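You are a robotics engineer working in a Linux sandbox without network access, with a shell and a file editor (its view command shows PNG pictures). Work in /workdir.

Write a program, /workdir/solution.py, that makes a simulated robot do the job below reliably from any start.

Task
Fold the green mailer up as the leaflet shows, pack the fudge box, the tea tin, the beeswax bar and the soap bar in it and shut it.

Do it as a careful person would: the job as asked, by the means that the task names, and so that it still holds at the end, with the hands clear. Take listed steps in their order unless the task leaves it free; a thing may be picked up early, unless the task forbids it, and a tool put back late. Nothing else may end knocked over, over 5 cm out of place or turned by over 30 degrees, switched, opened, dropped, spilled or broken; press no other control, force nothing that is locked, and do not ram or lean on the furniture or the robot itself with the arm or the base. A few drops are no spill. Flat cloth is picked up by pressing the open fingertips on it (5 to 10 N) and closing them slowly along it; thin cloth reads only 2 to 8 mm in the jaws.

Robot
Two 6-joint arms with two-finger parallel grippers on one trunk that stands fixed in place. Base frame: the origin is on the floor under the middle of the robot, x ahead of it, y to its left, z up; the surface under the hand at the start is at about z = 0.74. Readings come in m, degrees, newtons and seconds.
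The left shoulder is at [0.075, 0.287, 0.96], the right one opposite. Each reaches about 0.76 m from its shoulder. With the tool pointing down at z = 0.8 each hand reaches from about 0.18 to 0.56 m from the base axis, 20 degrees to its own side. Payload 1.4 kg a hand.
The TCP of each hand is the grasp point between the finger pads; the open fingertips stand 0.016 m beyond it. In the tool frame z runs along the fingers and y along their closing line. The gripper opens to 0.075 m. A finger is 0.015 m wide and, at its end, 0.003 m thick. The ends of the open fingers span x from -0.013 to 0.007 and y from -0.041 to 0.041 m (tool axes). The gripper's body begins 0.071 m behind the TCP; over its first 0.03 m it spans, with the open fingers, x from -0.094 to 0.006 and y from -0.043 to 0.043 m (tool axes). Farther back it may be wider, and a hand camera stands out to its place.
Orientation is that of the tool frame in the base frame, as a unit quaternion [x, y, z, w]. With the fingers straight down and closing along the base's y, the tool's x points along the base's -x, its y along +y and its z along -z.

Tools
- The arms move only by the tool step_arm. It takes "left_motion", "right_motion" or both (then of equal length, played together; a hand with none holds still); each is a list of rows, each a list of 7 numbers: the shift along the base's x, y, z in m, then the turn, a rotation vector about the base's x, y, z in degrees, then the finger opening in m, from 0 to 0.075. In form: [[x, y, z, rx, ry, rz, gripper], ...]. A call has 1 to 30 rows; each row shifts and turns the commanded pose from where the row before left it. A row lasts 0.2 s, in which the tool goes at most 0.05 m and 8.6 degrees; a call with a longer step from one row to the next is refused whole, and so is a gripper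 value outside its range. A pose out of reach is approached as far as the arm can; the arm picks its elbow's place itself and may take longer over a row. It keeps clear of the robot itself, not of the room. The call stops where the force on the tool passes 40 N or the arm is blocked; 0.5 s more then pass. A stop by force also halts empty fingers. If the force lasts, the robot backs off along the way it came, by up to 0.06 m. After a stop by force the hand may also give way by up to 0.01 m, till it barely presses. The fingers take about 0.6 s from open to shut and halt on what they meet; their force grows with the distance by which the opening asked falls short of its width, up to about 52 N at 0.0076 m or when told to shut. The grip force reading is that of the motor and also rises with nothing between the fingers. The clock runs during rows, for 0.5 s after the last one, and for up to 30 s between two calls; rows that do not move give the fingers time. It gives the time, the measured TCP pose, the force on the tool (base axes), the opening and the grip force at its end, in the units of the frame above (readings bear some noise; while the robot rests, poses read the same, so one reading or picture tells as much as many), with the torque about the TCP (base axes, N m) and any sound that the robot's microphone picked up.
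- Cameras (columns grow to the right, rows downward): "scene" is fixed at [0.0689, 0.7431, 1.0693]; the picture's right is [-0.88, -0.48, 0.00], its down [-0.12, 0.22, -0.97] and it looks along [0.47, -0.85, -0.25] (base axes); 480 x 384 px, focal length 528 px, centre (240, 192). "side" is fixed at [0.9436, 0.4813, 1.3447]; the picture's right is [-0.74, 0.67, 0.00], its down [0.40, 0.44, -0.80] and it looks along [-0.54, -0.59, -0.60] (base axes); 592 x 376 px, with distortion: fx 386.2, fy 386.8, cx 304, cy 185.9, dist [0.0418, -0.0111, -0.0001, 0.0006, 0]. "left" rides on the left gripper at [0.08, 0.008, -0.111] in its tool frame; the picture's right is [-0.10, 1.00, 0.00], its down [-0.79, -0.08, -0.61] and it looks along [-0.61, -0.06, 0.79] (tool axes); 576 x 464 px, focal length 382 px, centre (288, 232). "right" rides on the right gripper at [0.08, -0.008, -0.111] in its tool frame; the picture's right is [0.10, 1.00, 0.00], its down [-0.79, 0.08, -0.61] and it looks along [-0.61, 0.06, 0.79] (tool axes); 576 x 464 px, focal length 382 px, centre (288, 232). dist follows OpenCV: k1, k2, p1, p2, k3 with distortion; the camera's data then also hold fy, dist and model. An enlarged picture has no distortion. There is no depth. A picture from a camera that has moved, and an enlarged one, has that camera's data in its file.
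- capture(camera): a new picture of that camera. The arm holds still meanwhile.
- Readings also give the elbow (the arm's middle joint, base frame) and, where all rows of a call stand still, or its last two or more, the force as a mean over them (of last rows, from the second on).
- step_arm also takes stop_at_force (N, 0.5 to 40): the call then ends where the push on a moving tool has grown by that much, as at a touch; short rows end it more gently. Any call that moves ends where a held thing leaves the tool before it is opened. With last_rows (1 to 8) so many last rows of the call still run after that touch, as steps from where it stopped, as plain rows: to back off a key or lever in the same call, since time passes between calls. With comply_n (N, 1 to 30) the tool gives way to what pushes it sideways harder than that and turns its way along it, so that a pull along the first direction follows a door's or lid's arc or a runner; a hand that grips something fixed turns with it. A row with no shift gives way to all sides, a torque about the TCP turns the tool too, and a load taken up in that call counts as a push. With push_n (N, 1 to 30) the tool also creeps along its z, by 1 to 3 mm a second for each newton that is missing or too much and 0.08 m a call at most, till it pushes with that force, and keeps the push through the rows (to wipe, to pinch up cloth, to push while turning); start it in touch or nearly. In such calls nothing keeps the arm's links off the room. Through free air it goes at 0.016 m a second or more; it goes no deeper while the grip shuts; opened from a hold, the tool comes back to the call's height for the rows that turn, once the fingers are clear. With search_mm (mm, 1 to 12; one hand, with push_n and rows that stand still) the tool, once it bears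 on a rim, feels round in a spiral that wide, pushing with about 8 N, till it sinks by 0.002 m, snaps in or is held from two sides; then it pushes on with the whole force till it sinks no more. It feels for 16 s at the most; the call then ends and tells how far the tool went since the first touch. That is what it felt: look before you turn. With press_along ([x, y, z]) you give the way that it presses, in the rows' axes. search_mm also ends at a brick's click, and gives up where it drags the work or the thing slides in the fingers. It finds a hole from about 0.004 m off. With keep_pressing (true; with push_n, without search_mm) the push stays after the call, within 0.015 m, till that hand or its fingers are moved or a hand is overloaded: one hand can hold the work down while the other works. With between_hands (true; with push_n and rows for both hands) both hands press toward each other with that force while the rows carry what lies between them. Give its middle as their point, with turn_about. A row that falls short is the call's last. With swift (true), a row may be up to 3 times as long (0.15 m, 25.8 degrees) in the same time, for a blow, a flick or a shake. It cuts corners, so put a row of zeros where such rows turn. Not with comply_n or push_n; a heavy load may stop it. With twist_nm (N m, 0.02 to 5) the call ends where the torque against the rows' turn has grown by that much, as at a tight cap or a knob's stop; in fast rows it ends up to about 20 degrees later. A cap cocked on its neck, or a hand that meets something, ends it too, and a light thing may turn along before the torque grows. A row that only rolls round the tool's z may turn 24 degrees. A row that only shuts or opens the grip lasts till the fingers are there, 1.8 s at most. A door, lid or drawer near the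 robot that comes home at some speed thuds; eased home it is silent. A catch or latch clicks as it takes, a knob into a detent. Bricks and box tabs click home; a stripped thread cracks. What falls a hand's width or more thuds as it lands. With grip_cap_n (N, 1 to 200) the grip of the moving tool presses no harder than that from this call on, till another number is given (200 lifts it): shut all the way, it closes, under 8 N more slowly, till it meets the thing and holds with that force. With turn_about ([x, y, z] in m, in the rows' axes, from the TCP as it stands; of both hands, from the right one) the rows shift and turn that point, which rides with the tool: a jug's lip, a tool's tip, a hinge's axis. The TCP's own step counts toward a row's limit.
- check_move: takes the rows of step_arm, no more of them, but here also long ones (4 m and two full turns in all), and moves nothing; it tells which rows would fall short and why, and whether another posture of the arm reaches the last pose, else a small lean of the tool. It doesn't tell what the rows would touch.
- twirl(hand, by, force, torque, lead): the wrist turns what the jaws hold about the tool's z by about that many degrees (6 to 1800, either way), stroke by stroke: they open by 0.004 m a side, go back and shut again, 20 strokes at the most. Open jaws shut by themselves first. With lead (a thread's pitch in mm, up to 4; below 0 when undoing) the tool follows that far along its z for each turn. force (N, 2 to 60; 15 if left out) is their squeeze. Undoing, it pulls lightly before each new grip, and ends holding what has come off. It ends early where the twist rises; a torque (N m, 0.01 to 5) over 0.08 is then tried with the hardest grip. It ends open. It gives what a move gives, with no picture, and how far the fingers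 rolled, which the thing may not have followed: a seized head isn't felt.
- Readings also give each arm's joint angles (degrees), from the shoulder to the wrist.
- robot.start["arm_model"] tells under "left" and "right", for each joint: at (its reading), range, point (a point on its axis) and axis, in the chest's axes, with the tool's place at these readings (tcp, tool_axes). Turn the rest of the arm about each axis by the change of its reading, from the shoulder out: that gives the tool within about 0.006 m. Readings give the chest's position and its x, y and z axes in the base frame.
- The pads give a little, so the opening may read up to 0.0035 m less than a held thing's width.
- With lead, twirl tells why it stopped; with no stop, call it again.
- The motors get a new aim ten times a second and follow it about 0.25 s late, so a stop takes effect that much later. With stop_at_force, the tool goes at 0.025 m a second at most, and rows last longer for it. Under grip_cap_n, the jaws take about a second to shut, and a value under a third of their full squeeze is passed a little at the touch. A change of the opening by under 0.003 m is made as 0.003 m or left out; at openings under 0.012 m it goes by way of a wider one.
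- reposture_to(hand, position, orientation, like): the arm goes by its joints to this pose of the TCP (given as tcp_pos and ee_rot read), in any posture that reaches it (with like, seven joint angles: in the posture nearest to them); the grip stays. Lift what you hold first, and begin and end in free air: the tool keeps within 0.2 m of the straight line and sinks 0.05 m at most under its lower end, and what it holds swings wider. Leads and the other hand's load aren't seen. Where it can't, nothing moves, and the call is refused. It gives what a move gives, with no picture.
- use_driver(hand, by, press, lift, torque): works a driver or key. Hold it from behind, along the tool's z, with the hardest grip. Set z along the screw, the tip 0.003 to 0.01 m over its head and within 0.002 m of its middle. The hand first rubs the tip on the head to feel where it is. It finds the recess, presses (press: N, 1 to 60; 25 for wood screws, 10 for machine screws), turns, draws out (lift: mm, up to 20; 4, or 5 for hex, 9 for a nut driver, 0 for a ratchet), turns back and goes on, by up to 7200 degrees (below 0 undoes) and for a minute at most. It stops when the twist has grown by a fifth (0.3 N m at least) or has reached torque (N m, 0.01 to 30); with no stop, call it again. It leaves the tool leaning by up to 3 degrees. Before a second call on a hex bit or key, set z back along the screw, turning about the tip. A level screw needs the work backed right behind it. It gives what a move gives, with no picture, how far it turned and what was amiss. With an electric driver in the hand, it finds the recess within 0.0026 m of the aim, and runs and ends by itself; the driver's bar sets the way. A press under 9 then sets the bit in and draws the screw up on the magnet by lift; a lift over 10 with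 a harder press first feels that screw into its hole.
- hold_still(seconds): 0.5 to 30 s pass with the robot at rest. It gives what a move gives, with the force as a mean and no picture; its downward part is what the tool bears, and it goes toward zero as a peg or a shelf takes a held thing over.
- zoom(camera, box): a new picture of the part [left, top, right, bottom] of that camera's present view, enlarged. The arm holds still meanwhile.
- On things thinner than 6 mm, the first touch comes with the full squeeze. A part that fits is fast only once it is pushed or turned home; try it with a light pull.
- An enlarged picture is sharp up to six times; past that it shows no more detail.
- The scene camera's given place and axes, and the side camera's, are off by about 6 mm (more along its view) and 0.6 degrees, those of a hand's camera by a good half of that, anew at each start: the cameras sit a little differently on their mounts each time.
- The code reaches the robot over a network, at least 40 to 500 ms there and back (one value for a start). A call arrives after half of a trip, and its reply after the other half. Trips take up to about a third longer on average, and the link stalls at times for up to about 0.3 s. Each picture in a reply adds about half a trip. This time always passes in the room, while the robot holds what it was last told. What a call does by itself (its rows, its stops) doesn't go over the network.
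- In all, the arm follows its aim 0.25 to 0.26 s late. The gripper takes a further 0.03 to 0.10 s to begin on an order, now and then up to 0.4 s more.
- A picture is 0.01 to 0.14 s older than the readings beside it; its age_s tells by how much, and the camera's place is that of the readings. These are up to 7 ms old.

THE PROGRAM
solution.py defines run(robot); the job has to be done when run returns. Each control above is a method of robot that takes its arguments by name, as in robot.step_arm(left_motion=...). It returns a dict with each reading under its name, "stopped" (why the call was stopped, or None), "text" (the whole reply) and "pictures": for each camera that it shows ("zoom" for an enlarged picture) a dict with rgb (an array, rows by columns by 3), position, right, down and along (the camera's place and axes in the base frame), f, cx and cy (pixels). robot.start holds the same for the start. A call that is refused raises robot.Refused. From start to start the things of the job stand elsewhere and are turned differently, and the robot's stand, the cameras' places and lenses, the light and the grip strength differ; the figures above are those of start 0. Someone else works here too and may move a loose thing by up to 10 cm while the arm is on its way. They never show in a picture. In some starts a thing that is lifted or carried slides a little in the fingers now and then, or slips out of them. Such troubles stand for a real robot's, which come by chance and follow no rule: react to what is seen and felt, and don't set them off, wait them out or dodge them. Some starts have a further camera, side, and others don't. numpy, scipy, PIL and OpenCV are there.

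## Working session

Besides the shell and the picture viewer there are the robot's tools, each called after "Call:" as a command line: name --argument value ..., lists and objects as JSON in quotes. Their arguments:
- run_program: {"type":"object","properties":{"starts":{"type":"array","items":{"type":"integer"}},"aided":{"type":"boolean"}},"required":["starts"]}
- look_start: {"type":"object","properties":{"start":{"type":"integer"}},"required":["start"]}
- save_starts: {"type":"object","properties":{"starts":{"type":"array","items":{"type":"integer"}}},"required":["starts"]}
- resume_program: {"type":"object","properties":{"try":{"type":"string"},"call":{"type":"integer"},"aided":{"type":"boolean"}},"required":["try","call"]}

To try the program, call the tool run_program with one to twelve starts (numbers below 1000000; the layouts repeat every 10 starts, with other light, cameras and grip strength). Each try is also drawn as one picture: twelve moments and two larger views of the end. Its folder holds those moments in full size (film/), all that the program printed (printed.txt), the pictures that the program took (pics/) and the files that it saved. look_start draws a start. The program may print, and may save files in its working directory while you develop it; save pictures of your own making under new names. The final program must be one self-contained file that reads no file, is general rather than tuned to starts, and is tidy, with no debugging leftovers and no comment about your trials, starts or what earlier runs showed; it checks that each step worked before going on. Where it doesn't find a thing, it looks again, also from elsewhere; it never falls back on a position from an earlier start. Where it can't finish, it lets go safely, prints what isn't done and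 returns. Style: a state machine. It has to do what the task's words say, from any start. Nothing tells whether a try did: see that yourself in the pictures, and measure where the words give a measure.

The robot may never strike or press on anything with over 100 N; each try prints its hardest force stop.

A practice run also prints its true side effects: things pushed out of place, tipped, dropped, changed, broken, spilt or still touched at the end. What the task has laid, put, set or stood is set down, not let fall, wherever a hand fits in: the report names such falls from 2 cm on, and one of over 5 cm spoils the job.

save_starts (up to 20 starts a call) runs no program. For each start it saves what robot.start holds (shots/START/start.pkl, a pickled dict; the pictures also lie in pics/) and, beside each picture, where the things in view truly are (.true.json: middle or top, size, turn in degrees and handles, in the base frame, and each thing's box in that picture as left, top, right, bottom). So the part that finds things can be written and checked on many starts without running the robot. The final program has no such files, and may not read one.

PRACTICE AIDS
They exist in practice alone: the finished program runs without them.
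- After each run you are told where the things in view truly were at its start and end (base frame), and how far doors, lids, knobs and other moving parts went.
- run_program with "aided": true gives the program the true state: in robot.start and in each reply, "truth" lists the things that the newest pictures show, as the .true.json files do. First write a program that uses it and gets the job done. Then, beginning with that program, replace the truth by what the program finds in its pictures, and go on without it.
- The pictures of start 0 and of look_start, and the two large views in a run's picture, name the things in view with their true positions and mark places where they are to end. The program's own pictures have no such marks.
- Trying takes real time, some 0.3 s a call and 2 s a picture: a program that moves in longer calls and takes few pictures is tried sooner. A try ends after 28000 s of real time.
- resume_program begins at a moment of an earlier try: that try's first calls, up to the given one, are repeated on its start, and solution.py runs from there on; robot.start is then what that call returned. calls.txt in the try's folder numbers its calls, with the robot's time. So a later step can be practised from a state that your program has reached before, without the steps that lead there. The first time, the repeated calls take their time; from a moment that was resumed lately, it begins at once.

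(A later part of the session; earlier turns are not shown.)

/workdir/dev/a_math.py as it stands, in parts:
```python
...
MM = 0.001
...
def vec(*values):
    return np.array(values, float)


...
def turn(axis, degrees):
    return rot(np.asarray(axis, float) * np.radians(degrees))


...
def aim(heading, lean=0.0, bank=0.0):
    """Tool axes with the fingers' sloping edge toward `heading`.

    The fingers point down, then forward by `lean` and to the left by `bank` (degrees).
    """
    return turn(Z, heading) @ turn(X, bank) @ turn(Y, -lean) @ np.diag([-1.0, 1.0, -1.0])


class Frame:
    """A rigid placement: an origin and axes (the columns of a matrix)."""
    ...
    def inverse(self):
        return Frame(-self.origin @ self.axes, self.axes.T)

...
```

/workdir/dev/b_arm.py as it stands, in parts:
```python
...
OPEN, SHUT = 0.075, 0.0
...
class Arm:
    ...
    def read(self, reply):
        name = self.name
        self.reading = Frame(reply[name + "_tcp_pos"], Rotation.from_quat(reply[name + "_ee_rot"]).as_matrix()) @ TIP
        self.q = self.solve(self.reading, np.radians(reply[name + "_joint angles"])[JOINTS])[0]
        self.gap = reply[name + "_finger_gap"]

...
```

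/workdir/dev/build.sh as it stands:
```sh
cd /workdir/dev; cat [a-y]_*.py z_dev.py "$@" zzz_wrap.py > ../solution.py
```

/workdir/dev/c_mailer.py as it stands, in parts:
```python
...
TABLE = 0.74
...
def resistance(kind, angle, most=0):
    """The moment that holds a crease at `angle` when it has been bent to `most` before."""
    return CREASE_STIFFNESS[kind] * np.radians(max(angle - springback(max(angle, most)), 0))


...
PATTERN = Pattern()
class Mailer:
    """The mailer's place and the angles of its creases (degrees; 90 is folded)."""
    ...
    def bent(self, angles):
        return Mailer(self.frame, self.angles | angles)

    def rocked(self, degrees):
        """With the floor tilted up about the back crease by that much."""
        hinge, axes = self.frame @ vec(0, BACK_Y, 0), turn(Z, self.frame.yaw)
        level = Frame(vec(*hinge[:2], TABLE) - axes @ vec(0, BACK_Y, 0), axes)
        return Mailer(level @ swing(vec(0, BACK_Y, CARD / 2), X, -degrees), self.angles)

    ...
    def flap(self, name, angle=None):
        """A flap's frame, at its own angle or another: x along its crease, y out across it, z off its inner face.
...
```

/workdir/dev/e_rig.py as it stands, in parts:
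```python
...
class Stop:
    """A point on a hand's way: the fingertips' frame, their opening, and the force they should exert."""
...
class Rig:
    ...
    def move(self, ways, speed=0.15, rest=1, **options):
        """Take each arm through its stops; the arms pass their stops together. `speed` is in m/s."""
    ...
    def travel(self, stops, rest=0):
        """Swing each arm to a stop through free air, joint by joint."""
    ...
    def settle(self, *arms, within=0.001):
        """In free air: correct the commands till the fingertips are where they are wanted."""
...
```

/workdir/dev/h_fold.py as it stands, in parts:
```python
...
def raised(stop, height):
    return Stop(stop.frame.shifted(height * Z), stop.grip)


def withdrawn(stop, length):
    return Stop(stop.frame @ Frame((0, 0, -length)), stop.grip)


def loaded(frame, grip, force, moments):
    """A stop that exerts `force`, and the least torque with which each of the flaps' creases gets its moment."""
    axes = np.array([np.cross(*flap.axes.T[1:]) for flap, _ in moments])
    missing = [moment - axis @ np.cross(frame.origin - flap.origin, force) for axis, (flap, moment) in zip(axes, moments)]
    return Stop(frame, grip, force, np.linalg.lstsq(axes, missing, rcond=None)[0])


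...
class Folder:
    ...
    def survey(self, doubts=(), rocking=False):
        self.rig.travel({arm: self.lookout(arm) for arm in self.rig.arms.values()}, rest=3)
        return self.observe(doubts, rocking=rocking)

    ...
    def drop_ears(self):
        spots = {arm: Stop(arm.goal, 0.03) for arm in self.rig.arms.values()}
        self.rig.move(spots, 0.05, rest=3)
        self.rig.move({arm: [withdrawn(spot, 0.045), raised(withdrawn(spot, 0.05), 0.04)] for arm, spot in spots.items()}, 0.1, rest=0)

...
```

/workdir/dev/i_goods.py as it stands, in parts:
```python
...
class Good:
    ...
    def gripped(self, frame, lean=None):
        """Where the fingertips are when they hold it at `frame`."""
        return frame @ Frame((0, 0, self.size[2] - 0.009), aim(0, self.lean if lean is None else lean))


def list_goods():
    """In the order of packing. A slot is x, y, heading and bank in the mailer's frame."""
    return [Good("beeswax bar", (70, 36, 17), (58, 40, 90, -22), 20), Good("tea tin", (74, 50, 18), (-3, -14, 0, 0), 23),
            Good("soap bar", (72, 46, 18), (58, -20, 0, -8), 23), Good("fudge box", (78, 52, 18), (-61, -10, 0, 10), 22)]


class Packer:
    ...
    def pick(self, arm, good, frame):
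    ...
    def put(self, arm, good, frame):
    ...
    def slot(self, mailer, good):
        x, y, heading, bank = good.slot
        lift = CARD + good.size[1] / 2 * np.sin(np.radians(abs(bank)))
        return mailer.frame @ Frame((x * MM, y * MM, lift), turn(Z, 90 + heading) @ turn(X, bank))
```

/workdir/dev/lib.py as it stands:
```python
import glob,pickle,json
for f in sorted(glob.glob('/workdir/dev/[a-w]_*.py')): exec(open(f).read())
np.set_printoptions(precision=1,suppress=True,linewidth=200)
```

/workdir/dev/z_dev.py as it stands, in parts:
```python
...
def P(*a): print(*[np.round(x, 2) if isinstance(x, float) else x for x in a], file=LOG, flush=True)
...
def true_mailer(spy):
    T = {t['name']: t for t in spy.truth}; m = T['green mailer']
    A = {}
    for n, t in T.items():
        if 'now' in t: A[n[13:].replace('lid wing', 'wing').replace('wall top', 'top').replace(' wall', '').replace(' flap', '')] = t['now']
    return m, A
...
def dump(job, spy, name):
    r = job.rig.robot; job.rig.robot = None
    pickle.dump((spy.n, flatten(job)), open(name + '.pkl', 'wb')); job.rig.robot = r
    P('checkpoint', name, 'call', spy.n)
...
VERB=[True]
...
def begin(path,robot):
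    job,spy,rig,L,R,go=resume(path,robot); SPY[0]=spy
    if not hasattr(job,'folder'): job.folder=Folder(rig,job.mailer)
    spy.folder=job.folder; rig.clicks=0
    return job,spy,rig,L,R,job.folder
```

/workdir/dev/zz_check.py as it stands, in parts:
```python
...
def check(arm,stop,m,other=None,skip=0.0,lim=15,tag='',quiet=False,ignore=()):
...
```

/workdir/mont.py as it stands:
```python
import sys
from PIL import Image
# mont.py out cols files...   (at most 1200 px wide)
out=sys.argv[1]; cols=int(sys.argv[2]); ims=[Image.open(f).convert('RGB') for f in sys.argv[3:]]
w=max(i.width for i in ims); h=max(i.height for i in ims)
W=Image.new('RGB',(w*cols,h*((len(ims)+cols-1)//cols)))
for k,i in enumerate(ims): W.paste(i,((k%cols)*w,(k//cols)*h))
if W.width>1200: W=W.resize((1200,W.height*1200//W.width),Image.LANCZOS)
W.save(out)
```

```bash
cd /workdir/dev; cat x_tmp.py z_dev.py zz_check.py zz_dry.py zzz_wrap.py; cat ../lg ../dry
```

```text
class Job: pass
def park(arm): return Stop(Frame((0.3,arm.side*0.36,0.975),aim(0,5)),OPEN)
def snap(rig,M,name,cams=('scene','side'),pts=None):
    pts=np.array([(x,y,z) for x in (-.2,.2) for y in (-.13,.15) for z in (0,.13)]) if pts is None else np.array(pts)
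    for n in cams:
        v=rig.look(rig.arms[n]) if n in SIDE else rig.watch(n,M@pts)
        cv2.imwrite(f's_{name}_{n}.png',v.rgb[...,::-1])
def at(M,x,y,z,hd,lean=0,bank=0,grip=None,f=(0,0,0)):
    return Stop(M@Frame((x*MM,y*MM,z*MM),aim(90+hd,lean,bank)),grip,M.axes@vec(*f))
def one(stop,side,gap):
    """Use the finger on tool-y side `side` as the reference point."""
    return Stop(stop.frame@Frame((0,-side*gap/2,0)),gap,stop.load[:3])
def fin(arm,M,side,gap): return ((M.inverse()@arm.tip)@vec(0,side*gap/2,0))*1000
def truthM(spy,off=(-0.0047,0.0034,-0.2)):
    m,A=true_mailer(spy); return Frame((m['centre'][0]+off[0],m['centre'][1]+off[1],TABLE),turn(Z,m['yaw']+off[2]))
def survey_frames(arm,mailer):
    s=arm.side; out=[]
    for hd,lean,bank,h,dx,dy in [(-45,-10,0,.18,0,0),(-90,0,15,.12,-.04,.08),(-125,10,-15,.08,0,-.04),(-70,25,-10,.1,.05,0),(-10,15,20,.08,-.04,-.06),(30,0,-15,.1,.02,.08),(0,-15,0,.07,-.05,.1),(-60,0,-25,.07,.06,.1)]:
        A=aim(s*hd,lean,s*bank); d=A@vec(-0.36,0,0.93); c=vec(*(mailer.frame.origin[:2]+[dx,s*dy]),TABLE)
        off=A@arm.mount.origin; eye=c+d*(h+off[2])/d[2]; f=Frame(eye-off,A)
        for k in range(12):
            if arm.slack(f)>3 and f.origin[0]<0.56: out.append(f); break
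            f=f.shifted(0.015*unit((vec(0.3,s*0.15,0)-f.origin)*[1,1,0]))
    return out
def tm(spy,job,old=None):
    """Mailer from truth, in the robot's own frame."""
    m,A=true_mailer(spy); o=job.off
    job.angles=getattr(job,'angles',{})|A
    return Mailer(Frame((m['centre'][0]+o[0],m['centre'][1]+o[1],TABLE),turn(Z,m['yaw']+o[2])),job.angles)
def resume(path,robot):
    job,spy=load(path,robot)
    if not hasattr(job,'off'):
        m,A=true_mailer(spy); f=job.mailer.frame; job.off=(f.origin[0]-m['centre'][0],f.origin[1]-m['centre'][1],f.yaw-m['yaw'])
    rig=job.rig
    for a in rig.arms.values():
        if not hasattr(a,'load'): a.load=np.zeros(6)
    def go(ways,v=0.06,tag='',**k):
        rig.move(ways,v,**k); m=tm(spy,job)
        T(spy,str(tag)+' '+' ; '.join(state(a,m.frame)+f" F {-m.frame.axes.T@spy.last[a.name+'_ft_force']} P {m.frame.axes.T@a.push}" for a in ways)); return m
    return job,spy,rig,rig.left,rig.right,go
def lifter(m,name,s,r,th,b,hd,lean,gap,back=0,up=0,f=(0,0),down=0,off=0):
    base,F=m.flap(name,0),m.flap(name,th); A=base.axes@turn(X,-b); p=F@vec(s*MM,(r+back)*MM,-CARD/2)+up*MM*Z
    T_=A@aim(hd,lean); corner=T_[:,0]*0.006*np.sign(lean)
    return Stop(Frame(p-A[:,1]*gap/2-corner+off,T_),gap,F.axes@vec(0,-f[0],f[1])-down*Z)
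def pinch(m,name,s,r,th,hd,lean,grip=None,f=(0,0,0)):
    return Stop(m.flap(name,th)@Frame((s*MM,r*MM,0),turn(X,-90)@aim(hd,lean)),grip,f)
def probe(spy,arm,frames):
    rows=[]; last=arm.sent
    for f in frames:
        st=(f@TIP.inverse()).minus(last@TIP.inverse()); last=f; rows.append([*map(float,st[:3]),*map(float,np.degrees(st[3:])),arm.grip])
    return spy.robot.check_move(**{arm.name+'_motion':rows})
def hand(m,name,s,r,th,b,hd,lean,gap,side=1,up=0,f=(0,0),down=0,off=0):
    """side=1: outer finger's inner tip edge on the flap's outer face; 0: centred."""
    base,F=m.flap(name,0),m.flap(name,th); A=base.axes@turn(X,-b); T_=A@aim(hd,lean)
    p=F@vec(s*MM,r*MM,-side*CARD/2)+up*MM*Z
    return Stop(Frame(p-side*A[:,1]*gap/2-abs(side)*T_[:,0]*0.006*np.sign(lean)+off,T_),gap,F.axes@vec(0,-f[0],f[1])-down*Z)
def holder(arm,M,u,v,z,hd,lean,bank,push=0):
    A=aim(90+hd,lean,bank)
    return Stop(M@Frame(vec(u,v,z)*MM-A[:,0]*0.006*np.sign(lean),A),0,-push*Z)
def hold(rig,arm,M,u,v,hd,lean,bank,push=22,via=70):
    h=lambda z,p=0:holder(arm,M,u,v,z,hd,lean,bank,p)
    rig.move({arm:[h(via),h(12)]},0.2); rig.settle(arm,within=.003)
    rig.move({arm:[h(3,3),h(3,push)]},0.06)
def unhold(rig,arm,up=0.05):
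    g=arm.goal; rig.move({arm:[Stop(g),Stop(g.shifted(.01*Z))]},0.08,rest=0); rig.move({arm:Stop(g.shifted(up*Z))},0.2,rest=0)
def fr_lift(rig,go,arm,m,name,s,r,hd,lean,Fr,angles,Ft,b=20,gap=.05,via=70,v=.06):
    off=np.zeros(3); m=m.bent({name:0})
    lf=lambda th,dr=0,**k:hand(m,name,s,r+dr,th,b,hd,lean,gap,off=off,**k)
    rig.move({arm:[lf(0,7,up=via),lf(0,7,up=20),lf(0,7,up=8)]},0.15); rig.settle(arm,within=.002)
    rig.move({arm:[lf(0,7,down=2)]},0.03); off=(arm.tip.origin-arm.goal.origin)*Z
    rig.move({arm:[lf(0,-4,down=2),lf(0,-4,f=(3,0),down=3)]},0.04); off=off+arm.tip.origin-lf(0).frame.origin; P('off',off*1000)
    go({arm:[lf(0,f=(Fr,0),down=4)]},0.04)
    for part in angles: mm=go({arm:[lf(a,f=(Fr,Ft*min(1,a/12))) for a in part]},v)
    a=part[-1]
    return go({arm:[lf(a,f=(0,0)),lf(a,10)]},v)
def tipzoom(rig,arm,name,w=40):
    c=arm.true_mount(arm.error).inverse()@np.array([(0,s*arm.gap/2,0) for s in (1,-1)])
    low=np.argmin((arm.tip@np.array([(0,s*arm.gap/2,0) for s in (1,-1)]))[:,2])
    x,y=c[low,:2]/c[low,2]*382+[288,232]
    r=rig.robot.zoom(camera=arm.name,box=[int(x-w),int(y-w*.8),int(x+w),int(y+w*.8)])['pictures']['zoom']
    cv2.imwrite(f'z_{name}.png',r['rgb'][...,::-1])
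def tilted(m,a,front=0):
    """The floor raised about the back crease, with the back wall flat."""
    return Mailer(m.frame@swing(vec(0,BACK_Y,CARD/2),X,-a),m.angles|{'back':a,'front':front})
def vlift(m,a,u,lean,b,yaw,gap,dr=0,up=0,f=(0,0),down=0,off=0):
    mm=tilted(m,a,min(a,15)*0.4); F=mm.flap('front'); p=F@vec(-u*MM,(63+dr)*MM,-CARD/2)+up*MM*Z
    rad=unit(p-m.frame@vec(u*MM,BACK_Y,0)); tan=np.cross(F.axes[:,0],rad)
    A=m.flap('front',0).axes@turn(Z,yaw)@turn(X,-b); T_=A@aim(0,lean)
    return Stop(Frame(p-A[:,1]*gap/2-T_[:,0]*0.006*np.sign(lean)+off,T_),gap,-f[0]*rad+f[1]*tan-down*Z)

def lookout(arm): return Stop(Frame((0.33,arm.side*0.27,0.975),aim(-arm.side*70,14)),OPEN)
def see(job,spy,m,creases,cams=('left','right'),rock=False,name=None,place=(.01,.1)):
    rig=job.rig; vs=[rig.look(rig.arms[n]) if n in SIDE else rig.watch(n,m.corners()) for n in cams]; t0=time.process_time()
    cr={n:3 for n in PATTERN.names}|creases
    m,sh,inf=fit(vs,m,(place[0],place[0],.01 if rock else .0005,.1 if rock else .003,.1 if rock else .003,place[1]),cr,scales=COARSE)
    A=true_mailer(spy)[1]; job.mailer=m
    P('see',m.frame.origin*1000,f'{m.frame.yaw:.1f} tilt {np.degrees(np.arccos(m.frame.axes[2,2])):.1f}',np.round(sh,2).tolist(),' '.join(f"{k.replace('right ','R').replace('left ','L')}={v:.0f}"+(f"({A[k]:.0f})" if k in A else '') for k,v in m.angles.items() if abs(v)>2.5 or abs(A.get(k,0))>2.5),f'{time.process_time()-t0:.1f}s'); T(spy,'   true')
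    if name:
        for v,n in zip(vs,cams): overlay(v,m,f'o_{name}_{n}')
    return m
def level(m):
    f=m.frame; c=f@vec(0,BACK_Y,0); A=turn(Z,f.yaw); return Mailer(Frame(vec(c[0],c[1],TABLE)-A@vec(0,BACK_Y,0),A),m.angles)
def bend(m,name,s,r,th,hd,lean,grip,moment=0,down=0,via=None):
    """Pinch pose on a flap at angle th, exerting a moment about its crease and a push at the crease."""
    F=m.flap(name,th); G=F if via is None else m.bent({name:th}).flap(via)
    f=G@Frame((s*MM,r*MM,0),turn(X,-90)@aim(hd,lean)); ax=F.axes[:,0]; d=F.origin-f.origin; d=d-ax*(d@ax)
    return Stop(f,grip,-down*Z,moment*ax+np.cross(d,-down*Z))


# ---------------------------------------------------------------- development aids
import pickle, os, time, traceback
np.set_printoptions(precision=1, suppress=True, linewidth=200)
LOG = open('log.txt', 'w')
def P(*a): print(*[np.round(x, 2) if isinstance(x, float) else x for x in a], file=LOG, flush=True)
class Spy:
    def __init__(s, robot, n=0): s.robot, s.n, s.start, s.Refused, s.truth, s.last = robot, n, robot.start, robot.Refused, robot.start.get('truth'), robot.start
    def __getattr__(s, name):
        def call(**k):
            r = getattr(s.robot, name)(**k); s.n += 1; s.last = r
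            if 'truth' in r: s.truth = r['truth']
            extra = [l for l in r['text'].split('\n') if not l.startswith(('left_', 'right_', 'time_s', 'chest', 'truth')) and 'joints allow' not in l]
            if extra and name not in ('zoom', 'capture'): P('   [%d]' % s.n, ' | '.join(extra)[:400])
            return r
        return call
def true_mailer(spy):
    T = {t['name']: t for t in spy.truth}; m = T['green mailer']
    A = {}
    for n, t in T.items():
        if 'now' in t: A[n[13:].replace('lid wing', 'wing').replace('wall top', 'top').replace(' wall', '').replace(' flap', '')] = t['now']
    return m, A
def T(spy, tag=''):
    if spy.truth:
        m, A = true_mailer(spy); P('[%d]' % spy.n, tag, [round(c*1000) for c in m['centre']], m['yaw'], m['tilt'] or '', ' '.join(f"{k.replace('right ','R').replace('left ','L')}={v:.0f}" for k, v in A.items() if abs(v) > 1.5))
def overlay(view, mailer, name):
    im = view.rgb.copy(); im[view.hidden > 0] = im[view.hidden > 0] * 0.8 + 30
    for x, y in view.project(mailer.visible_edges(view.frame.origin)[0]):
        if abs(x) < 2000 and abs(y) < 2000: cv2.circle(im, (int(x), int(y)), 0, (255, 0, 255), -1)
    cv2.imwrite(name + '.png', im[..., ::-1])
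def dump(job, spy, name):
    r = job.rig.robot; job.rig.robot = None
    pickle.dump((spy.n, flatten(job)), open(name + '.pkl', 'wb')); job.rig.robot = r
    P('checkpoint', name, 'call', spy.n)
import io
class _Pk(pickle.Pickler):
    def persistent_id(s, o):
        if isinstance(o, type) and globals().get(o.__name__) is o and o.__module__ == Frame.__module__: return o.__name__
    def reducer_override(s, o):
        if type(o).__module__ == Frame.__module__ and globals().get(type(o).__name__) is type(o): return object.__new__, (type(o),), o.__dict__
        return NotImplemented
class _Un(pickle.Unpickler):
    def persistent_load(s, n): return globals()[n]
def flatten(o): b = io.BytesIO(); _Pk(b).dump(o); return b.getvalue()
def load(path, robot=None):
    import glob
    n, b = pickle.load(open(glob.glob('/workdir/runs/' + path + '.pkl')[0], 'rb')); job = _Un(io.BytesIO(b)).load()
    if robot is None: return job
    spy = job.rig.robot = Spy(robot, n); return job, spy
def state(arm, M=None):
    t, g = arm.tip, arm.goal
    if M is not None: t, g = M.inverse() @ t, M.inverse() @ g
    return f'{arm.name[0]} at {t.origin * 1000} miss {t.minus(g)[:3] * 1000} r{np.degrees(np.linalg.norm(t.minus(g)[3:])):.0f} g{arm.gap * 1000:.1f}'
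VERB=[True]
_move=Rig.move
def _logged(rig, ways, *a, **k):
    _move(rig, ways, *a, **k); spy=rig.robot
    if VERB[0] and getattr(spy,'folder',None):
        M=spy.folder.mailer.rocked(0).frame
        T(spy,' ; '.join(state(a,M)+(f" P {M.axes.T@a.push}" if a.load.any() else '') for a in ways))
Rig.move=_logged
_travel=Rig.travel
def _ltravel(rig,ways,*a,**k):
    _travel(rig,ways,*a,**k); spy=rig.robot
    if VERB[0] and getattr(spy,'folder',None): T(spy,'travel '+''.join(a.name[0] for a in ways))
Rig.travel=_ltravel
_refit=refit
def refit(views,mailer,*a,**k):
    t0=time.process_time(); m,sh=_refit(views,mailer,*a,**k); spy=SPY[0]
    A=true_mailer(spy)[1] if spy.truth else {}
    P('see',m.frame.origin*1000,f'{m.frame.yaw:.1f} tilt {np.degrees(np.arccos(m.frame.axes[2,2])):.1f} sh {sh:.2f}',' '.join(f"{k.replace('right ','R').replace('left ','L')}={v:.0f}"+(f"({A[k]:.0f})" if k in A else '') for k,v in m.angles.items() if abs(v)>2.5 or abs(A.get(k,0))>2.5),f'{time.process_time()-t0:.1f}s')
    for i,v in enumerate(views): overlay(v,m,f'o_{spy.n}_{i}')
    return m,sh
SPY=[None]
def begin(path,robot):
    job,spy,rig,L,R,go=resume(path,robot); SPY[0]=spy
    if not hasattr(job,'folder'): job.folder=Folder(rig,job.mailer)
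    spy.folder=job.folder; rig.clicks=0
    return job,spy,rig,L,R,job.folder
exec(open('/workdir/dev/lib.py').read()); exec(open('/workdir/dev/x_tmp.py').read())
class Rb: pass
_r=Rb(); _r.start=pickle.load(open('/workdir/shots/0/start.pkl','rb')); rig=Rig(_r); L,R=rig.left,rig.right
def _box(lo,hi,d=.006):
    g=np.stack(np.meshgrid(*[np.linspace(a,b,max(2,int((b-a)/d)+1)) for a,b in zip(lo,hi)]),-1).reshape(-1,3)
    return g[(np.isclose(g,lo)|np.isclose(g,hi)).any(1)]
def _cyl(x,r,z0,z1): return np.array([(x+r*np.cos(a),r*np.sin(a),z) for a in np.linspace(0,6.28,20) for z in np.arange(z0,z1,.008)])
_parts={'rail':_box((-.096,-.05,-.106),(.008,.05,-.074)),'motor':_cyl(-.044,.028,-.16,-.106),
 'stalk':_box((-.016,-.004,-.131),(.075,.004,-.123)),'cam':_box((.072,-.024,-.149),(.108,.024,-.113))}
_zs=np.r_[0:.02:.002,.02:.09:.005]
import functools
@functools.lru_cache(None)
def fing(gap):
    back=np.interp(_zs,[0,.018,.046,.066,.088],[-.006,-.022,-.05,-.094,-.094]); th=np.interp(_zs,[0,.018,.046,.066,.088],[.0025,.006,.012,.022,.022])
    return np.array([(x,s*(gap/2+y),-z) for z,b,t in zip(_zs,back,th) for x in np.linspace(b,.006,int((.006-b)/.005)+2) for y in (0,t) for s in (1,-1)])
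_g=np.stack(np.meshgrid(np.arange(-.25,.25,.002),np.arange(-.14,.32,.002)),-1).reshape(-1,2); _o=PATTERN.panel_at(_g)
_trees=[cKDTree(np.c_[_g[_o==k],np.full((_o==k).sum(),CARD/2)]) for k in range(len(PATTERN.names))]
_caps=np.array([(-1,-3,-13,9,4,28,45),(23,3,73,42,-3,153,33),(-2,0,193,40,0,215,54),(74,-1,-6,57,-1,12,30),(-22,4,43,72,0,19,29),(3,1,-9,-5,4,15,33),(-82,-50,-85,-82,50,-85,17),(-12,-42,-85,-12,42,-85,19),(-48,0,-148,-48,0,-110,27),(85,0,-131,95,0,-131,22),(-45,10,-66,-2,2,-10,12),(-45,-10,-66,-2,-2,-10,12)])*MM
_capn=['fore','fore2','fore3','j5','l4','wrist','railend','rail','motor','cam','fing','fing']; _link=[0,0,0,1,1,2,3,3,3,3,3,3]; NH=6
def joints(arm,stop):
    if not hasattr(stop,'q'):
        reach=stop.frame.origin-arm.points[0]
        stop.q,miss=arm.posture(stop.frame)
        stop.slack=-np.degrees(miss/.05) if miss>.0002 else np.degrees(min(np.abs(stop.q[:,None]-arm.range).min(),stop.q[2]-np.radians(50)))
    return stop.q
def caps(arm,q,gap=0):
    tip,pts,lines=arm.chain(q); wc=tip@vec(-.0439,0,-.1824)
    y=lines[3]; z=unit(pts[2]-pts[3]); z=unit(z-y*(z@y)); F=Frame(pts[3],np.c_[np.cross(y,z),y,z])
    z=unit(np.cross(lines[3],lines[4])); z*=np.sign(z@(pts[3]-wc)); W=Frame(wc,np.c_[np.cross(y,z),y,z])
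    z=-tip.axes[:,2]; x=lines[4]; fr=[F,W,Frame(wc,np.c_[x,np.cross(z,x),z]),tip]
    out=np.array([fr[k]@c[:6].reshape(2,3) for k,c in zip(_link,_caps)]); out[-2]+=tip.axes[:,1]*gap/2; out[-1]-=tip.axes[:,1]*gap/2
    return out
def segdist(p1,q1,p2,q2):
    d1,d2,r=q1-p1,q2-p2,p1-p2; a=(d1*d1).sum(-1)+1e-12; e=(d2*d2).sum(-1)+1e-12; f=(d2*r).sum(-1); c=(d1*r).sum(-1); b=(d1*d2).sum(-1)
    s=np.clip((b*f-c*e)/(a*e-b*b+1e-15),0,1); t=np.clip((b*s+f)/e,0,1); s=np.clip((b*t-c)/a,0,1)
    return np.linalg.norm(p1+d1*s[...,None]-p2-d2*t[...,None],axis=-1)
def cq(arm,stop):
    q=joints(arm,stop); return q+arm.jacobian(q)[1].T@stop.load/STIFFNESS
def apart(arm,stop,other):
    """(guard distance on commanded poses, true distance) in mm"""
    oa=L if arm is R else R; out=[]
    for f in (cq,joints):
        a,b=caps(arm,f(arm,stop),stop.grip or 0),caps(oa,f(oa,other),other.grip or 0); d=segdist(a[:,None,0],a[:,None,1],b[None,:,0],b[None,:,1])-_caps[:,6,None]-_caps[:,6]
        if f is cq: d[NH:,NH:]=9
        i,j=np.unravel_index(d.argmin(),d.shape); out.append((round(d.min()*1000),_capn[i]+'/'+_capn[j]))
    return min(out)
def cloud(stop,gap=None,skip=0.0):
    gap=stop.grip if stop.grip is not None else gap or 0; f=fing(round(gap,3)); f=f[f[:,2]<=-skip]
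    return {k:stop.frame@v for k,v in ({'finger':f}|_parts).items()}
def check(arm,stop,m,other=None,skip=0.0,lim=15,tag='',quiet=False,ignore=()):
    c=cloud(stop,skip=skip); near=[]; cp=caps(arm,joints(arm,stop))[:NH]
    axis=np.concatenate([np.linspace(a,b,6) for a,b in cp])
    allp=np.vstack([*c.values(),axis]); names=np.r_[np.repeat(list(c),[len(v) for v in c.values()]),np.repeat(_capn[:NH],6)]; rad=np.r_[np.zeros(len(allp)-6*NH),np.repeat(_caps[:NH,6],6)]
    for k,F in enumerate(m.panels()):
        if PATTERN.names[k] in ignore: continue
        loc=F.inverse()@allp; lo,hi=PATTERN.outlines[k].min(0),PATTERN.outlines[k].max(0)
        sel=np.nonzero((np.abs(loc[:,2])<rad+lim*MM+.003)&(loc[:,:2]>lo-lim*MM-rad[:,None]).all(1)&(loc[:,:2]<hi+lim*MM+rad[:,None]).all(1))[0]
        if len(sel):
            d=(_trees[k].query(loc[sel])[0]-rad[sel])*1000-1.5
            if d.min()<lim: near.append((round(d.min()),PATTERN.names[k],str(names[sel[d.argmin()]])))
    body=(np.hypot(np.maximum(allp[:,0]-.162,0),np.maximum(allp[:,2]-.85,0))-rad).min()*1000
    cc=caps(arm,cq(arm,stop),stop.grip or 0); ax=np.concatenate([np.linspace(a,b,6) for a,b in cc]); body=min(body,(np.hypot(np.maximum(ax[:,0]-.162,0),np.maximum(ax[:,2]-.85,0))-np.repeat(_caps[:,6],6)).min()*1000)
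    table=(allp[:,2]-rad)[names!='finger'].min()*1000-740; sl=stop.slack
    q=cq(arm,stop); sl=min(sl,np.degrees(min((q-arm.range[:,0]).min(),(arm.range[:,1]-q).min())))
    od=apart(arm,stop,other) if other is not None else (99,'')
    if not quiet: print(f'{str(tag):10s} slack {sl:5.0f} body {body:4.0f} table {table:4.0f} other {od[0]:4.0f} {od[1]}',*[f'{d}:{p}/{n}' for d,p,n in sorted(near)])
    return sl,body,table,od[0],sorted(near)
M0=Frame((.39,0,TABLE),turn(Z,-90))
def margin(arm,stop,m,other=None,skip=.02,ignore=(),slackw=1.5,otherm=15,lim=30):
    sl,body,table,od,near=check(arm,stop,m,other,skip=skip,lim=lim,quiet=True,ignore=ignore)
    return min([sl*slackw,body,table,od-otherm,lim]+[n[0] for n in near[:1]])
def opt(f,lo,hi,n=400,seed=0,x0=None):
    rng=np.random.default_rng(seed); lo,hi=np.array(lo,float),np.array(hi,float)
    pop=[(f(*x),tuple(x)) for x in list(rng.uniform(lo,hi,(n//3,len(lo))))+([np.array(x0,float)] if x0 is not None else [])]
    for k in range(n-n//3):
        pop.sort(reverse=True); x=np.clip(np.array(pop[int(rng.integers(4))][1])+rng.normal(0,1,len(lo))*(hi-lo)*.13*(1.15-k/(n-n//3)),lo,hi); pop.append((f(*x),tuple(x)))
    s,x=max(pop); return round(s,1),[int(round(v)) for v in x]
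def anneal(f,x0,step,n=400,seed=0):
    rng=np.random.default_rng(seed); x=np.array(x0,float); s=f(x); step=np.array(step,float)
    for k in range(n):
        y=x+rng.normal(0,1,len(x))*step*(1.1-k/n)*(rng.random(len(x))<max(.35,1.5/len(x))); t=f(y)
        if t>s: x,s=y,t
    return round(s,1),[int(round(v)) for v in x]
def softmin(v,T=4): v=np.array(v,float); return v.min()-T*np.log(np.exp(-(v-v.min())/T).sum())
exec(open('/workdir/dev/zz_check.py').read())
import sys
class Dry:
    """Offline stand-in for Rig: prints the margins of each move."""
    def __init__(s):
        s.arms={'left':L,'right':R}; s.left,s.right=L,R; s.at={a:Folder.lookout(None,a) for a in (L,R)}; s.clicks=0; s.cards=True
        for a in (L,R): s.put(a,s.at[a])
    def other(s,a): return R if a is L else L
    def put(s,a,st):
        st=Stop(st.frame,a.grip if st.grip is None else st.grip,*st.load.reshape(2,3)); s.at[a]=st; q=joints(a,st); a.q=a.wanted=a.command=q; a.grip=a.gap=st.grip; return st
    def move(s,ways,speed=0,rest=0,depth=1,**k):
        ways={a:w if isinstance(w,list) else [w] for a,w in ways.items()}; fr=sys._getframe(depth)
        for a,w in ways.items():
            rows=[]
            for i,st in enumerate(w):
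                last=s.at[a]; m=getattr(st,'mailer',None) or s.folder.mailer
                mid=Stop(last.frame.blend(st.frame,.5),last.grip if st.grip is None else st.grip,*((last.load+st.load)/2).reshape(2,3))
                r0=check(a,mid,m,s.at[s.other(a)],quiet=True,lim=0)
                r=check(a,s.put(a,st),m,s.at[s.other(a)],quiet=True,skip=.012,lim=10); rows.append((*np.minimum(r[:4],r0[:4]),r[4]))
            print(f'{fr.f_code.co_name}:{fr.f_lineno} {a.name[0]}',*[f'{n} {min(r[j] for r in rows):.0f}@{np.argmin([r[j] for r in rows])}' for j,n in enumerate(('slack','body','table','other')) if min(r[j] for r in rows)<(15,25,20,40)[j]],
                  *([f'[{i}]'+','.join(f'{d}:{p}/{n}' for d,p,n in r[4][:3]) for i,r in enumerate(rows) if r[4]] if s.cards else []))
    def travel(s,stops,rest=0):
        for a,st in stops.items():
            g=a.grip if st.grip is None else st.grip; way=[]
            for q in np.linspace(a.wanted,joints(a,Stop(st.frame)),9)[1:]: way.append(Stop(a.chain(q)[0],g))
            s.move({a:way},depth=2)
    def settle(s,*a,**k): pass
    def grip(s,a,g,**k): a.grip=g
def dry(m):
    rig=Dry(); f=Folder(rig,m); rig.folder=f; f.observe=lambda *a,**k:1.0; return rig,f
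_run=run
def run(robot):
    try: _run(robot)
    except Exception: P(" < ".join(l.strip()[19:] for l in traceback.format_exc().split("\n") if l.strip().startswith("File"))[-300:]); P(traceback.format_exc().split("\n")[-2][:200])
#!/bin/sh
/workdir/log | sed 's/ miss \[[^]]*\]//g; s/\(back\|front\) ear/\1E/g; s/ RfrontE=90//; s/ RbackE=90//; s/ Router=90//; s/ Rinner=99//; s/ Rtop=8[01]//; s/  */ /g' | cut -c1-${1:-230}
python3 /tmp/c2.py | sed 's/\[[0-9]*\]-1:\(left\|right\) \(front\|back\) ear\/finger//g' | awk 'NF>2' | cut -c1-260
```

```bash
cd /workdir; ./lg | tail -12; ls runs/075*/ runs/075*/film; cat log
```

```text
/workdir/runs/075_start0
beeswax bar 38.11
35.7
[398. -9. 741.] -91.0 fudg [-444.2 9.2 8. ] 91 t0 tea [-257.3 184.5 8. ] 270 t0 bees [54.3 39. 10. ] 180 t0 soap [ 331.9 -103.2 8. ] 250 t0
tea tin 20.27
49.8
[398. -9. 741.] -91.0 fudg [-444.2 9.2 8. ] 91 t0 tea [ -8.6 -21.2 11. ] 267 t0 bees [54.3 39. 10. ] 180 t0 soap [ 331.9 -103.2 8. ] 250 t0
soap bar 16.93
 [344] right hand out of reach, approached as far as the arm can: row 2 (row 2: the arm would meet the robot's body; short by 0.009 m and 0.0 degrees)
 line 1578, in run < line 1568, in run < line 1356, in pick < line 1539, in _logged < line 700, in move < line 720, in play < line 676, in send
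<run_path>.Trouble: the arm stopped short: out of reach
runs/075_start0/:
calls.txt
film
film.png
log.txt
p_bee.png
p_tea.png
pics
printed.txt
solution.py

runs/075_start0/film:
00_633s.png
01_633s.png
02_667s.png
03_667s.png
04_667s.png
05_667s.png
06_703s.png
07_703s.png
08_703s.png
09_703s.png
10_715s.png
11_715s.png
#!/bin/sh
d=$(ls -d /workdir/runs/* | tail -1); echo $d; cat $d/log.txt
```

```bash
cd /workdir/dev; sed -i 's/(58, 40, 90, -22), 20)/(58, 37, 90, -22), 20)/' i_goods.py
cat > e6.py <<'E'
def run(robot):
    job,spy,rig,L,R,f=begin('073*/two',robot); VERB[0]=False
    pk=Packer(rig); off=(f.mailer.frame.origin-true_mailer(spy)[0]['centre'])*[1,1,0]
    where={'beeswax bar':(.386,-.454,-100),'tea tin':(.587,.245,0),'soap bar':(.289,-.339,-21),'fudge box':(.415,.435,0)}
    for g in list_goods():
        x,y,yaw=where[g.name]; fr=Frame(vec(x,y,TABLE)+off,turn(Z,yaw)); arm=L if y>0 else R
        if g.name[0]=='s':
            g.lean=5; pk.pick(arm,g,fr); fr=Frame(vec(.39,-.42,TABLE),np.eye(3)); rig.move({arm:raised(Stop(g.gripped(fr)),.03)}); pk.put(arm,g,fr); g.lean=23
        pk.pick(arm,g,fr); P(g.name,arm.gap*1000)
        sl=pk.slot(f.mailer,g); 
        rig.travel({arm:Stop(g.gripped(Frame(f.mailer.frame@vec(-arm.side*.19,-.03,.085),sl.axes)))})
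        rig.move({arm:raised(Stop(g.gripped(sl)),.085)},.15,rest=0); pk.put(arm,g,sl)
        f.survey()
        TT={t['name']:t for t in spy.truth}; M=Frame(TT['green mailer']['centre'],turn(Z,TT['green mailer']['yaw']))
        P(M.origin*1000,M.yaw,*[f"{n[:4]} {(M.inverse()@t['centre'])*1000} {t['yaw']-M.yaw:.0f} t{t['tilt']}" for n,t in TT.items() if n in where])
    dump(job,spy,'packed')
E
sh build.sh e6.py
```

```text
(no output)
```

Call:
resume_program --try "073_start0" --call 309 --aided true

```text
start 0: the program ran to its end; ended at 813 s after 90 calls; force stops 0; side effects: none; picture: runs/076_start0/film.png
truly, at the start (base frame, m): green mailer middle [0.453, 0.0, 0.741], turned -147.0 degrees; fudge box middle [0.4, 0.282, 0.749], turned -10.0 degrees; green mailer inside top [0.455, -0.003, 0.743], turned -147.0 degrees; tea tin middle [0.587, 0.245, 0.749], turned 179.0 degrees; beeswax bar middle [0.386, -0.454, 0.748], turned -100.0 degrees; soap bar middle [0.293, -0.324, 0.749], turned 179.0 degrees; green mailer right back ear middle [0.393, -0.154, 0.741], turned to 0.0 degrees (shut 90.0, open 0.0); green mailer right lid wing middle [0.459, -0.23, 0.741], turned to 0.0 degrees (shut 90.0, open 0.0); green mailer right inner wall middle [0.278, -0.114, 0.741], turned to 0.0 degrees (shut 90.0, open 0.0); green mailer right wall top middle [0.306, -0.095, 0.741], turned to 0.0 degrees (shut 90.0, open 0.0); green mailer right front ear middle [0.287, 0.007, 0.741], turned to -0.0 degrees (shut 90.0, open 0.0); green mailer right outer wall middle [0.335, -0.076, 0.741], turned to 0.0 degrees (shut 90.0, open 0.0); green mailer front wall middle [0.399, 0.082, 0.741], turned to 0.0 degrees (shut 90.0, open 0.0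); green mailer back wall middle [0.506, -0.082, 0.741], turned to -0.0 degrees (shut 90.0, open 0.0); green mailer lid middle [0.559, -0.162, 0.741], turned to 0.0 degrees (shut 90.0, open 0.0); green mailer tuck flap middle [0.61, -0.24, 0.741], turned to -0.0 degrees (shut 90.0, open 0.0)
truly, at the end (base frame, m): green mailer middle [0.395, -0.011, 0.741], turned -92.0 degrees; fudge box middle [0.384, 0.052, 0.752], turned -2.0 degrees; green mailer inside top [0.399, -0.011, 0.743], turned -92.0 degrees; tea tin middle [0.392, -0.01, 0.752], turned -174.0 degrees; beeswax bar middle [0.431, -0.068, 0.751], turned 89.0 degrees; soap bar middle [0.377, -0.066, 0.76], turned 179.0 degrees; green mailer right lid wing middle [0.459, -0.134, 0.871], turned to -0.8 degrees (shut 90.0, open 0.0); green mailer left lid wing middle [0.466, 0.107, 0.871], turned to 0.9 degrees (shut 90.0, open 0.0); green mailer right wall top middle [0.391, -0.116, 0.805], turned to 80.6 degrees (shut 90.0, open 0.0); green mailer left wall top middle [0.398, 0.094, 0.805], turned to 80.6 degrees (shut 90.0, open 0.0); green mailer right outer wall middle [0.391, -0.12, 0.773], turned to 89.6 degrees (shut 90.0, open 0.0); green mailer right inner wall middle [0.391, -0.113, 0.775], turned to 98.7 degrees (shut 90.0, open 0.0); green mailer left front ear middle [0.361, 0.095, 0.772], turned to 89.6 degrees (shut 90.0, open 0.0); green mailer left outer wall middle [0.398, 0.097, 0.773], turned to 89.6 degrees (shut 90.0, open 0.0); green mailer right back ear middle [0.428, -0.117, 0.772], turned to 89.6 degrees (shut 90.0, open 0.0); green mailer left inner wall middle [0.398, 0.09, 0.775], turned to 98.7 degrees (shut 90.0, open 0.0)
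truly, parts that move: green mailer right back ear turns from 90 (shut) to 0 (open) degrees: 0 at the start, 0 to 89.6 on the way, 89.6 at the end; green mailer right lid wing turns from 90 (shut) to 0 (open) degrees: 0 at the start, -0.8 to 0 on the way, -0.8 at the end; green mailer right inner wall turns from 90 (shut) to 0 (open) degrees: 0 at the start, 0 to 98.7 on the way, 98.7 at the end; green mailer right wall top turns from 90 (shut) to 0 (open) degrees: 0 at the start, 0 to 80.6 on the way, 80.6 at the end; green mailer right front ear turns from 90 (shut) to 0 (open) degrees: -0 at the start, -0 to -0 on the way, -0 at the end; green mailer right outer wall turns from 90 (shut) to 0 (open) degrees: 0 at the start, 0 to 89.6 on the way, 89.6 at the end; green mailer front wall turns from 90 (shut) to 0 (open) degrees: 0 at the start, 0 to 89.3 on the way, 89.3 at the end; green mailer back wall turns from 90 (shut) to 0 (open) degrees: -0 at the start, -0 to 89.4 on the way, 89.4 at the end
```

```bash
cd /workdir; ./lg 300
```

```text
/workdir/runs/076_start0
beeswax bar 35.7
see [398.1 -6. 740. ] -92.0 tilt 0.2 sh 0.45 front=89 back=88 LfrontE=89(90) LbackE=90 Louter=88(90) Ltop=93(81) Linner=93(99)(90) Router=93(90) Rtop=87(81) Rinner=90(99) 0.2s
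[396. -10. 741.] -92.0 fudg [-445.4 3.5 8. ] 92 t0 tea [-261.5 182. 8. ] 271 t0 bees [54.8 35.9 10. ] 181 t0 soap [332.5 -95.5 8. ] 251 t0
tea tin 49.8
see [396.7 -6. 740.4] -91.8 tilt 0.2 sh 0.40 front=90 back=88 LfrontE=89(90) LbackE=90 Louter=91(90) Ltop=91(81) Linner=93(99)(90) Router=93(90) Rtop=87(81) Rinner=91(99) 0.2s
[395. -11. 741.] -92.0 fudg [-446.4 4.4 8. ] 92 t0 tea [-5.8 -5.2 11. ] -87 t0 bees [54.7 36.9 10. ] 181 t0 soap [331.5 -94.5 8. ] 251 t0
soap bar 45.8
see [396.6 -7.4 740.6] -91.8 tilt 0.1 sh 0.46 front=90 back=88 LfrontE=89(90) LbackE=90 Louter=90(90) Ltop=88(81) Linner=94(99) Lwing=3(1) RbackE=89(90) Router=93(90) Rtop=87(81) Rinner=91(99) 0.2s
[395. -11. 741.] -92.0 fudg [-446.4 4.4 8. ] 92 t0 tea [-5.8 -5.2 11. ] -87 t0 bees [54.7 36.9 10. ] 181 t0 soap [ 55.6 -15.1 20. ] 272 t14
fudge box 50.6
see [396.4 -6.7 741. ] -91.6 tilt 0.1 sh 0.40 front=87 back=89 LfrontE=87(90) LbackE=87 Louter=91(90) Ltop=88(81) Linner=97(99) RbackE=89(90) Router=93(90) Rtop=85(81) Rinner=91(99) 0.2s
[395. -11. 741.] -92.0 fudg [-62.6 -13.2 11. ] 90 t0 tea [-0.9 -3. 11. ] -82 t0 bees [55.7 38. 10. ] 181 t0 soap [ 55.6 -16.1 19. ] 271 t14
checkpoint packed call 399
```

```bash
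cd /workdir; ls runs/076*/ ; python3 mont.py /tmp/m.png 2 runs/076*/o_39*_0.png runs/076*/o_39*_1.png
```

```text
calls.txt
film
film.png
log.txt
o_328_0.png
o_328_1.png
o_346_0.png
o_346_1.png
o_377_0.png
o_377_1.png
o_399_0.png
o_399_1.png
packed.pkl
pics
printed.txt
solution.py
```

View /tmp/m.png

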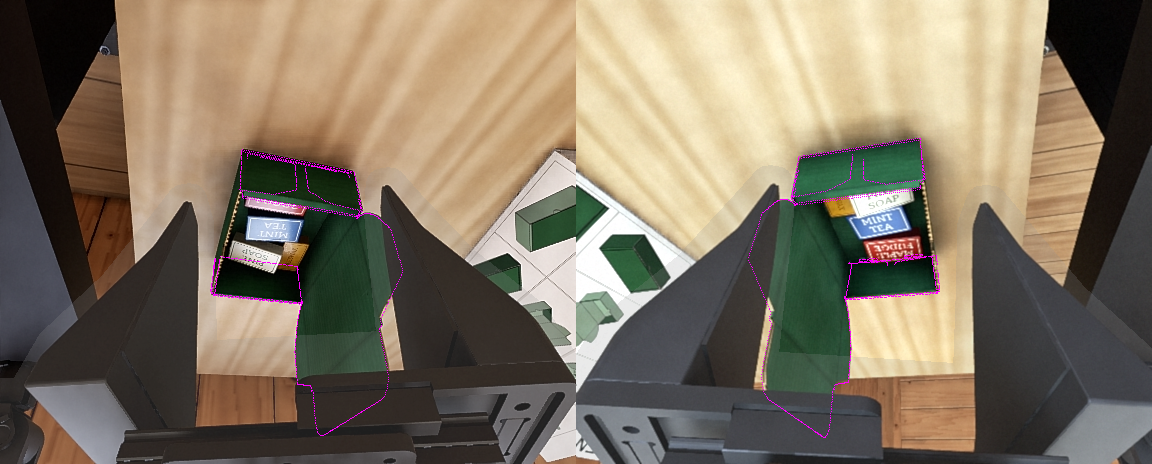

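```bash
cat > /tmp/c2.py <<'E'
exec(open('/workdir/dev/zz_dry.py').read())
BOX={n:90 for n in PATTERN.names[1:] if n not in('lid','tuck') and 'wing' not in n}
for bx in (.38,.40):
  M=Mailer(Frame((bx,0,TABLE),turn(Z,-90)),BOX)
  def tp(arm,tuck,lid,along,out,lean,flip=0):
    m=M.bent({'lid':lid,'tuck':tuck}); fl=m.flap('tuck')
    s=Stop(fl@Frame((-arm.side*along*MM,out*MM,0),turn(X,-90)@aim(90-90*arm.side+180*flip,lean*(1-2*flip))),SHUT); s.mailer=m; return s
  for flip in (0,1):
    for lean in (35,50,60,70,80,90):
        row=[]
        for tuck,lid in ((0,0),(30,-6),(60,-13),(90,-18),(120,-20),(140,-20),(155,-18)):
            s=tp(R,tuck,lid,76,38,lean,flip); r=check(R,s,s.mailer,tp(L,tuck,lid,76,38,lean,flip),quiet=True,ignore=('tuck',),lim=20)
            row.append(f"{r[0]:.0f}/{min(r[1:4]):.0f}"+(f"({r[4][0][0]}{r[4][0][1][-4:]},{r[4][0][2][:3]})" if r[4] else ''))
        print(bx,flip,lean,*row)
E
python3 /tmp/c2.py
```

```text
0.38 0 35 19/81 54/81 45/81 24/81 -14/55 -32/53(3nner,rai) -46/22(-1nner,mot)
0.38 0 50 32/141 48/141 41/141 23/120 -12/67 -26/53(-1nner,rai) -46/22(-1 ear,rai)
0.38 0 60 30/143 36/143 40/143 25/123 -9/78 -37/56(-1uter,rai) -36/26(-1nner,fin)
0.38 0 70 20/145 25/145 28/145 24/131 -6/93 -27/61(0wing,rai) -26/34(-1wing,rai)
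0.38 0 80 11/146 13/139 16/140 17/143 -2/111(11wing,rai) -17/68(0wing,rai) -16/43(-1wing,rai)
0.38 0 90 4/124 5/120 5/126 5/143 2/114(0wing,rai) -16/76(-1wing,rai) -7/56(-1wing,fin)
0.38 1 35 13/103 13/103 16/103 23/103 -12/86 -27/55(-1ront,cam) -37/9(-1nner,cam)
0.38 1 50 15/146 16/146 19/146 24/144 -7/113(13wing,fin) -18/57(-1 top,cam) -27/13(-1nner,cam)
0.38 1 60 15/147 16/147 20/147(19wing,fin) 24/138(12wing,fin) -4/120(5wing,fin) -13/63(0wing,fin) -19/21(-1wing,fin)
0.38 1 70 12/148(11wing,fin) 14/148(11wing,fin) 18/136(5wing,fin) 24/132(6wing,fin) -1/115(2wing,fin) -7/70(0wing,fin) -12/32(-1wing,fin)
0.38 1 80 -0/148(-1wing,fin) 6/133(0wing,fin) 12/125(0wing,fin) 13/127(3wing,fin) 5/116(0wing,fin) -2/81(-1wing,fin) -5/47(-1wing,fin)
0.38 1 90 -5/136(-1wing,fin) -4/120(-1wing,rai) -2/115(-1wing,rai) 4/122(1wing,fin) 3/129(-1wing,rai) 3/93(-1wing,fin) 4/65(-1lid,fin)
0.4 0 35 10/81 49/81 48/81 28/81 -13/63 -31/53(3nner,rai) -45/22(-1nner,mot)
0.4 0 50 24/141 48/141 45/141 27/131 -11/77 -24/53(-1nner,rai) -46/22(-1 ear,rai)
0.4 0 60 30/143 36/143 41/143 27/137 -8/90 -37/56(-1uter,rai) -36/26(-1nner,fin)
0.4 0 70 20/145 24/145 27/145 26/145 -5/108 -27/61(0wing,rai) -26/34(-1wing,rai)
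0.4 0 80 10/146 13/139 15/140 17/147 -2/111(11wing,rai) -17/68(0wing,rai) -16/43(-1wing,rai)
0.4 0 90 4/124 4/120 4/126 4/143 4/114(0wing,rai) -16/76(-1wing,rai) -6/56(-1wing,fin)
0.4 1 35 14/103 14/103 17/103 23/103 -10/98 -25/55(-1ront,cam) -36/9(-1nner,cam)
0.4 1 50 16/146 17/146 19/146 24/144 -6/118(13wing,fin) -17/57(-1 top,cam) -25/13(-1nner,cam)
0.4 1 60 16/147 17/147 20/147(19wing,fin) 24/138(12wing,fin) -3/116(5wing,fin) -12/63(0wing,fin) -18/21(-1wing,fin)
0.4 1 70 13/148(11wing,fin) 15/148(11wing,fin) 19/136(5wing,fin) 23/132(6wing,fin) 1/109(2wing,fin) -6/70(0wing,fin) -11/32(-1wing,fin)
0.4 1 80 1/148(-1wing,fin) 7/133(0wing,fin) 12/125(0wing,fin) 13/127(3wing,fin) 9/117(0wing,fin) -2/81(-1wing,fin) -4/47(-1wing,fin)
0.4 1 90 -5/136(-1wing,fin) -3/120(-1wing,rai) -1/115(-1wing,rai) 3/122(1wing,fin) 3/129(-1wing,rai) 3/93(-1wing,fin) 3/65(-1lid,fin)
```

```bash
cd /workdir/dev; cat > j_lid.py <<'E'


# ---------------------------------------------------------------- the lid

class Closer(Folder):
    def tuck_pinch(self, arm, tuck, lid, grip, down=0.0, most=0):
        mailer = self.mailer.rocked(0).bent({"lid": lid, "tuck": tuck})
        flap = mailer.flap("tuck")
        frame = flap @ Frame((-arm.side * 0.062, 0.036, 0), turn(X, -90) @ aim(90 - 90 * arm.side, 55))
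        stop = loaded(frame, grip, -down * Z, [(flap, resistance("tuck", tuck, most) / 2 * (down > 0))])
        stop.mailer = mailer
        return stop

    def start_tuck(self):
        """Pinch the tuck flap and bend it forward while the lid leans back; the push goes straight down the back wall."""
        rig, arms, lid = self.rig, self.rig.arms.values(), self.mailer.angles["lid"]
        ready = {arm: self.tuck_pinch(arm, 0, lid, 0.04) for arm in arms}
        rig.travel({arm: withdrawn(spot, 0.06) for arm, spot in ready.items()})
        rig.move({arm: withdrawn(spot, 0.045) for arm, spot in ready.items()}, 0.15, rest=2)
        rig.settle(*arms, within=0.003)
        rig.move(ready, 0.08)
        rig.move({arm: Stop(spot.frame, SHUT) for arm, spot in ready.items()}, rest=4)
        for way in ([(8, -3, 4), (20, -7, 8)], [(35, -11, 9), (50, -15, 9)], [(70, -19, 10)], [(85, -21, 11)], [(100, -22, 12)]):
            rig.move({arm: [self.tuck_pinch(arm, tuck, lid, SHUT, down) for tuck, lid, down in way] for arm in arms}, 0.08, rest=2)
        rig.move({arm: [self.tuck_pinch(arm, tuck, lid, SHUT, down, 100) for tuck, lid, down in ((80, -16, 8), (65, -11, 4), (52, -7, 0.1))] for arm in arms}, 0.08, rest=2)
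        self.mailer = self.mailer.bent({"lid": -7, "tuck": 52})
        self.drop_ears()
E
cat > e7.py <<'E'
def run(robot):
    job,spy,rig,L,R,f=begin('076*/packed',robot); f.__class__=Closer
    f.start_tuck(); f.survey(('tuck','lid')); dump(job,spy,'t1')
E
sh build.sh e7.py
```

```text
(no output)
```

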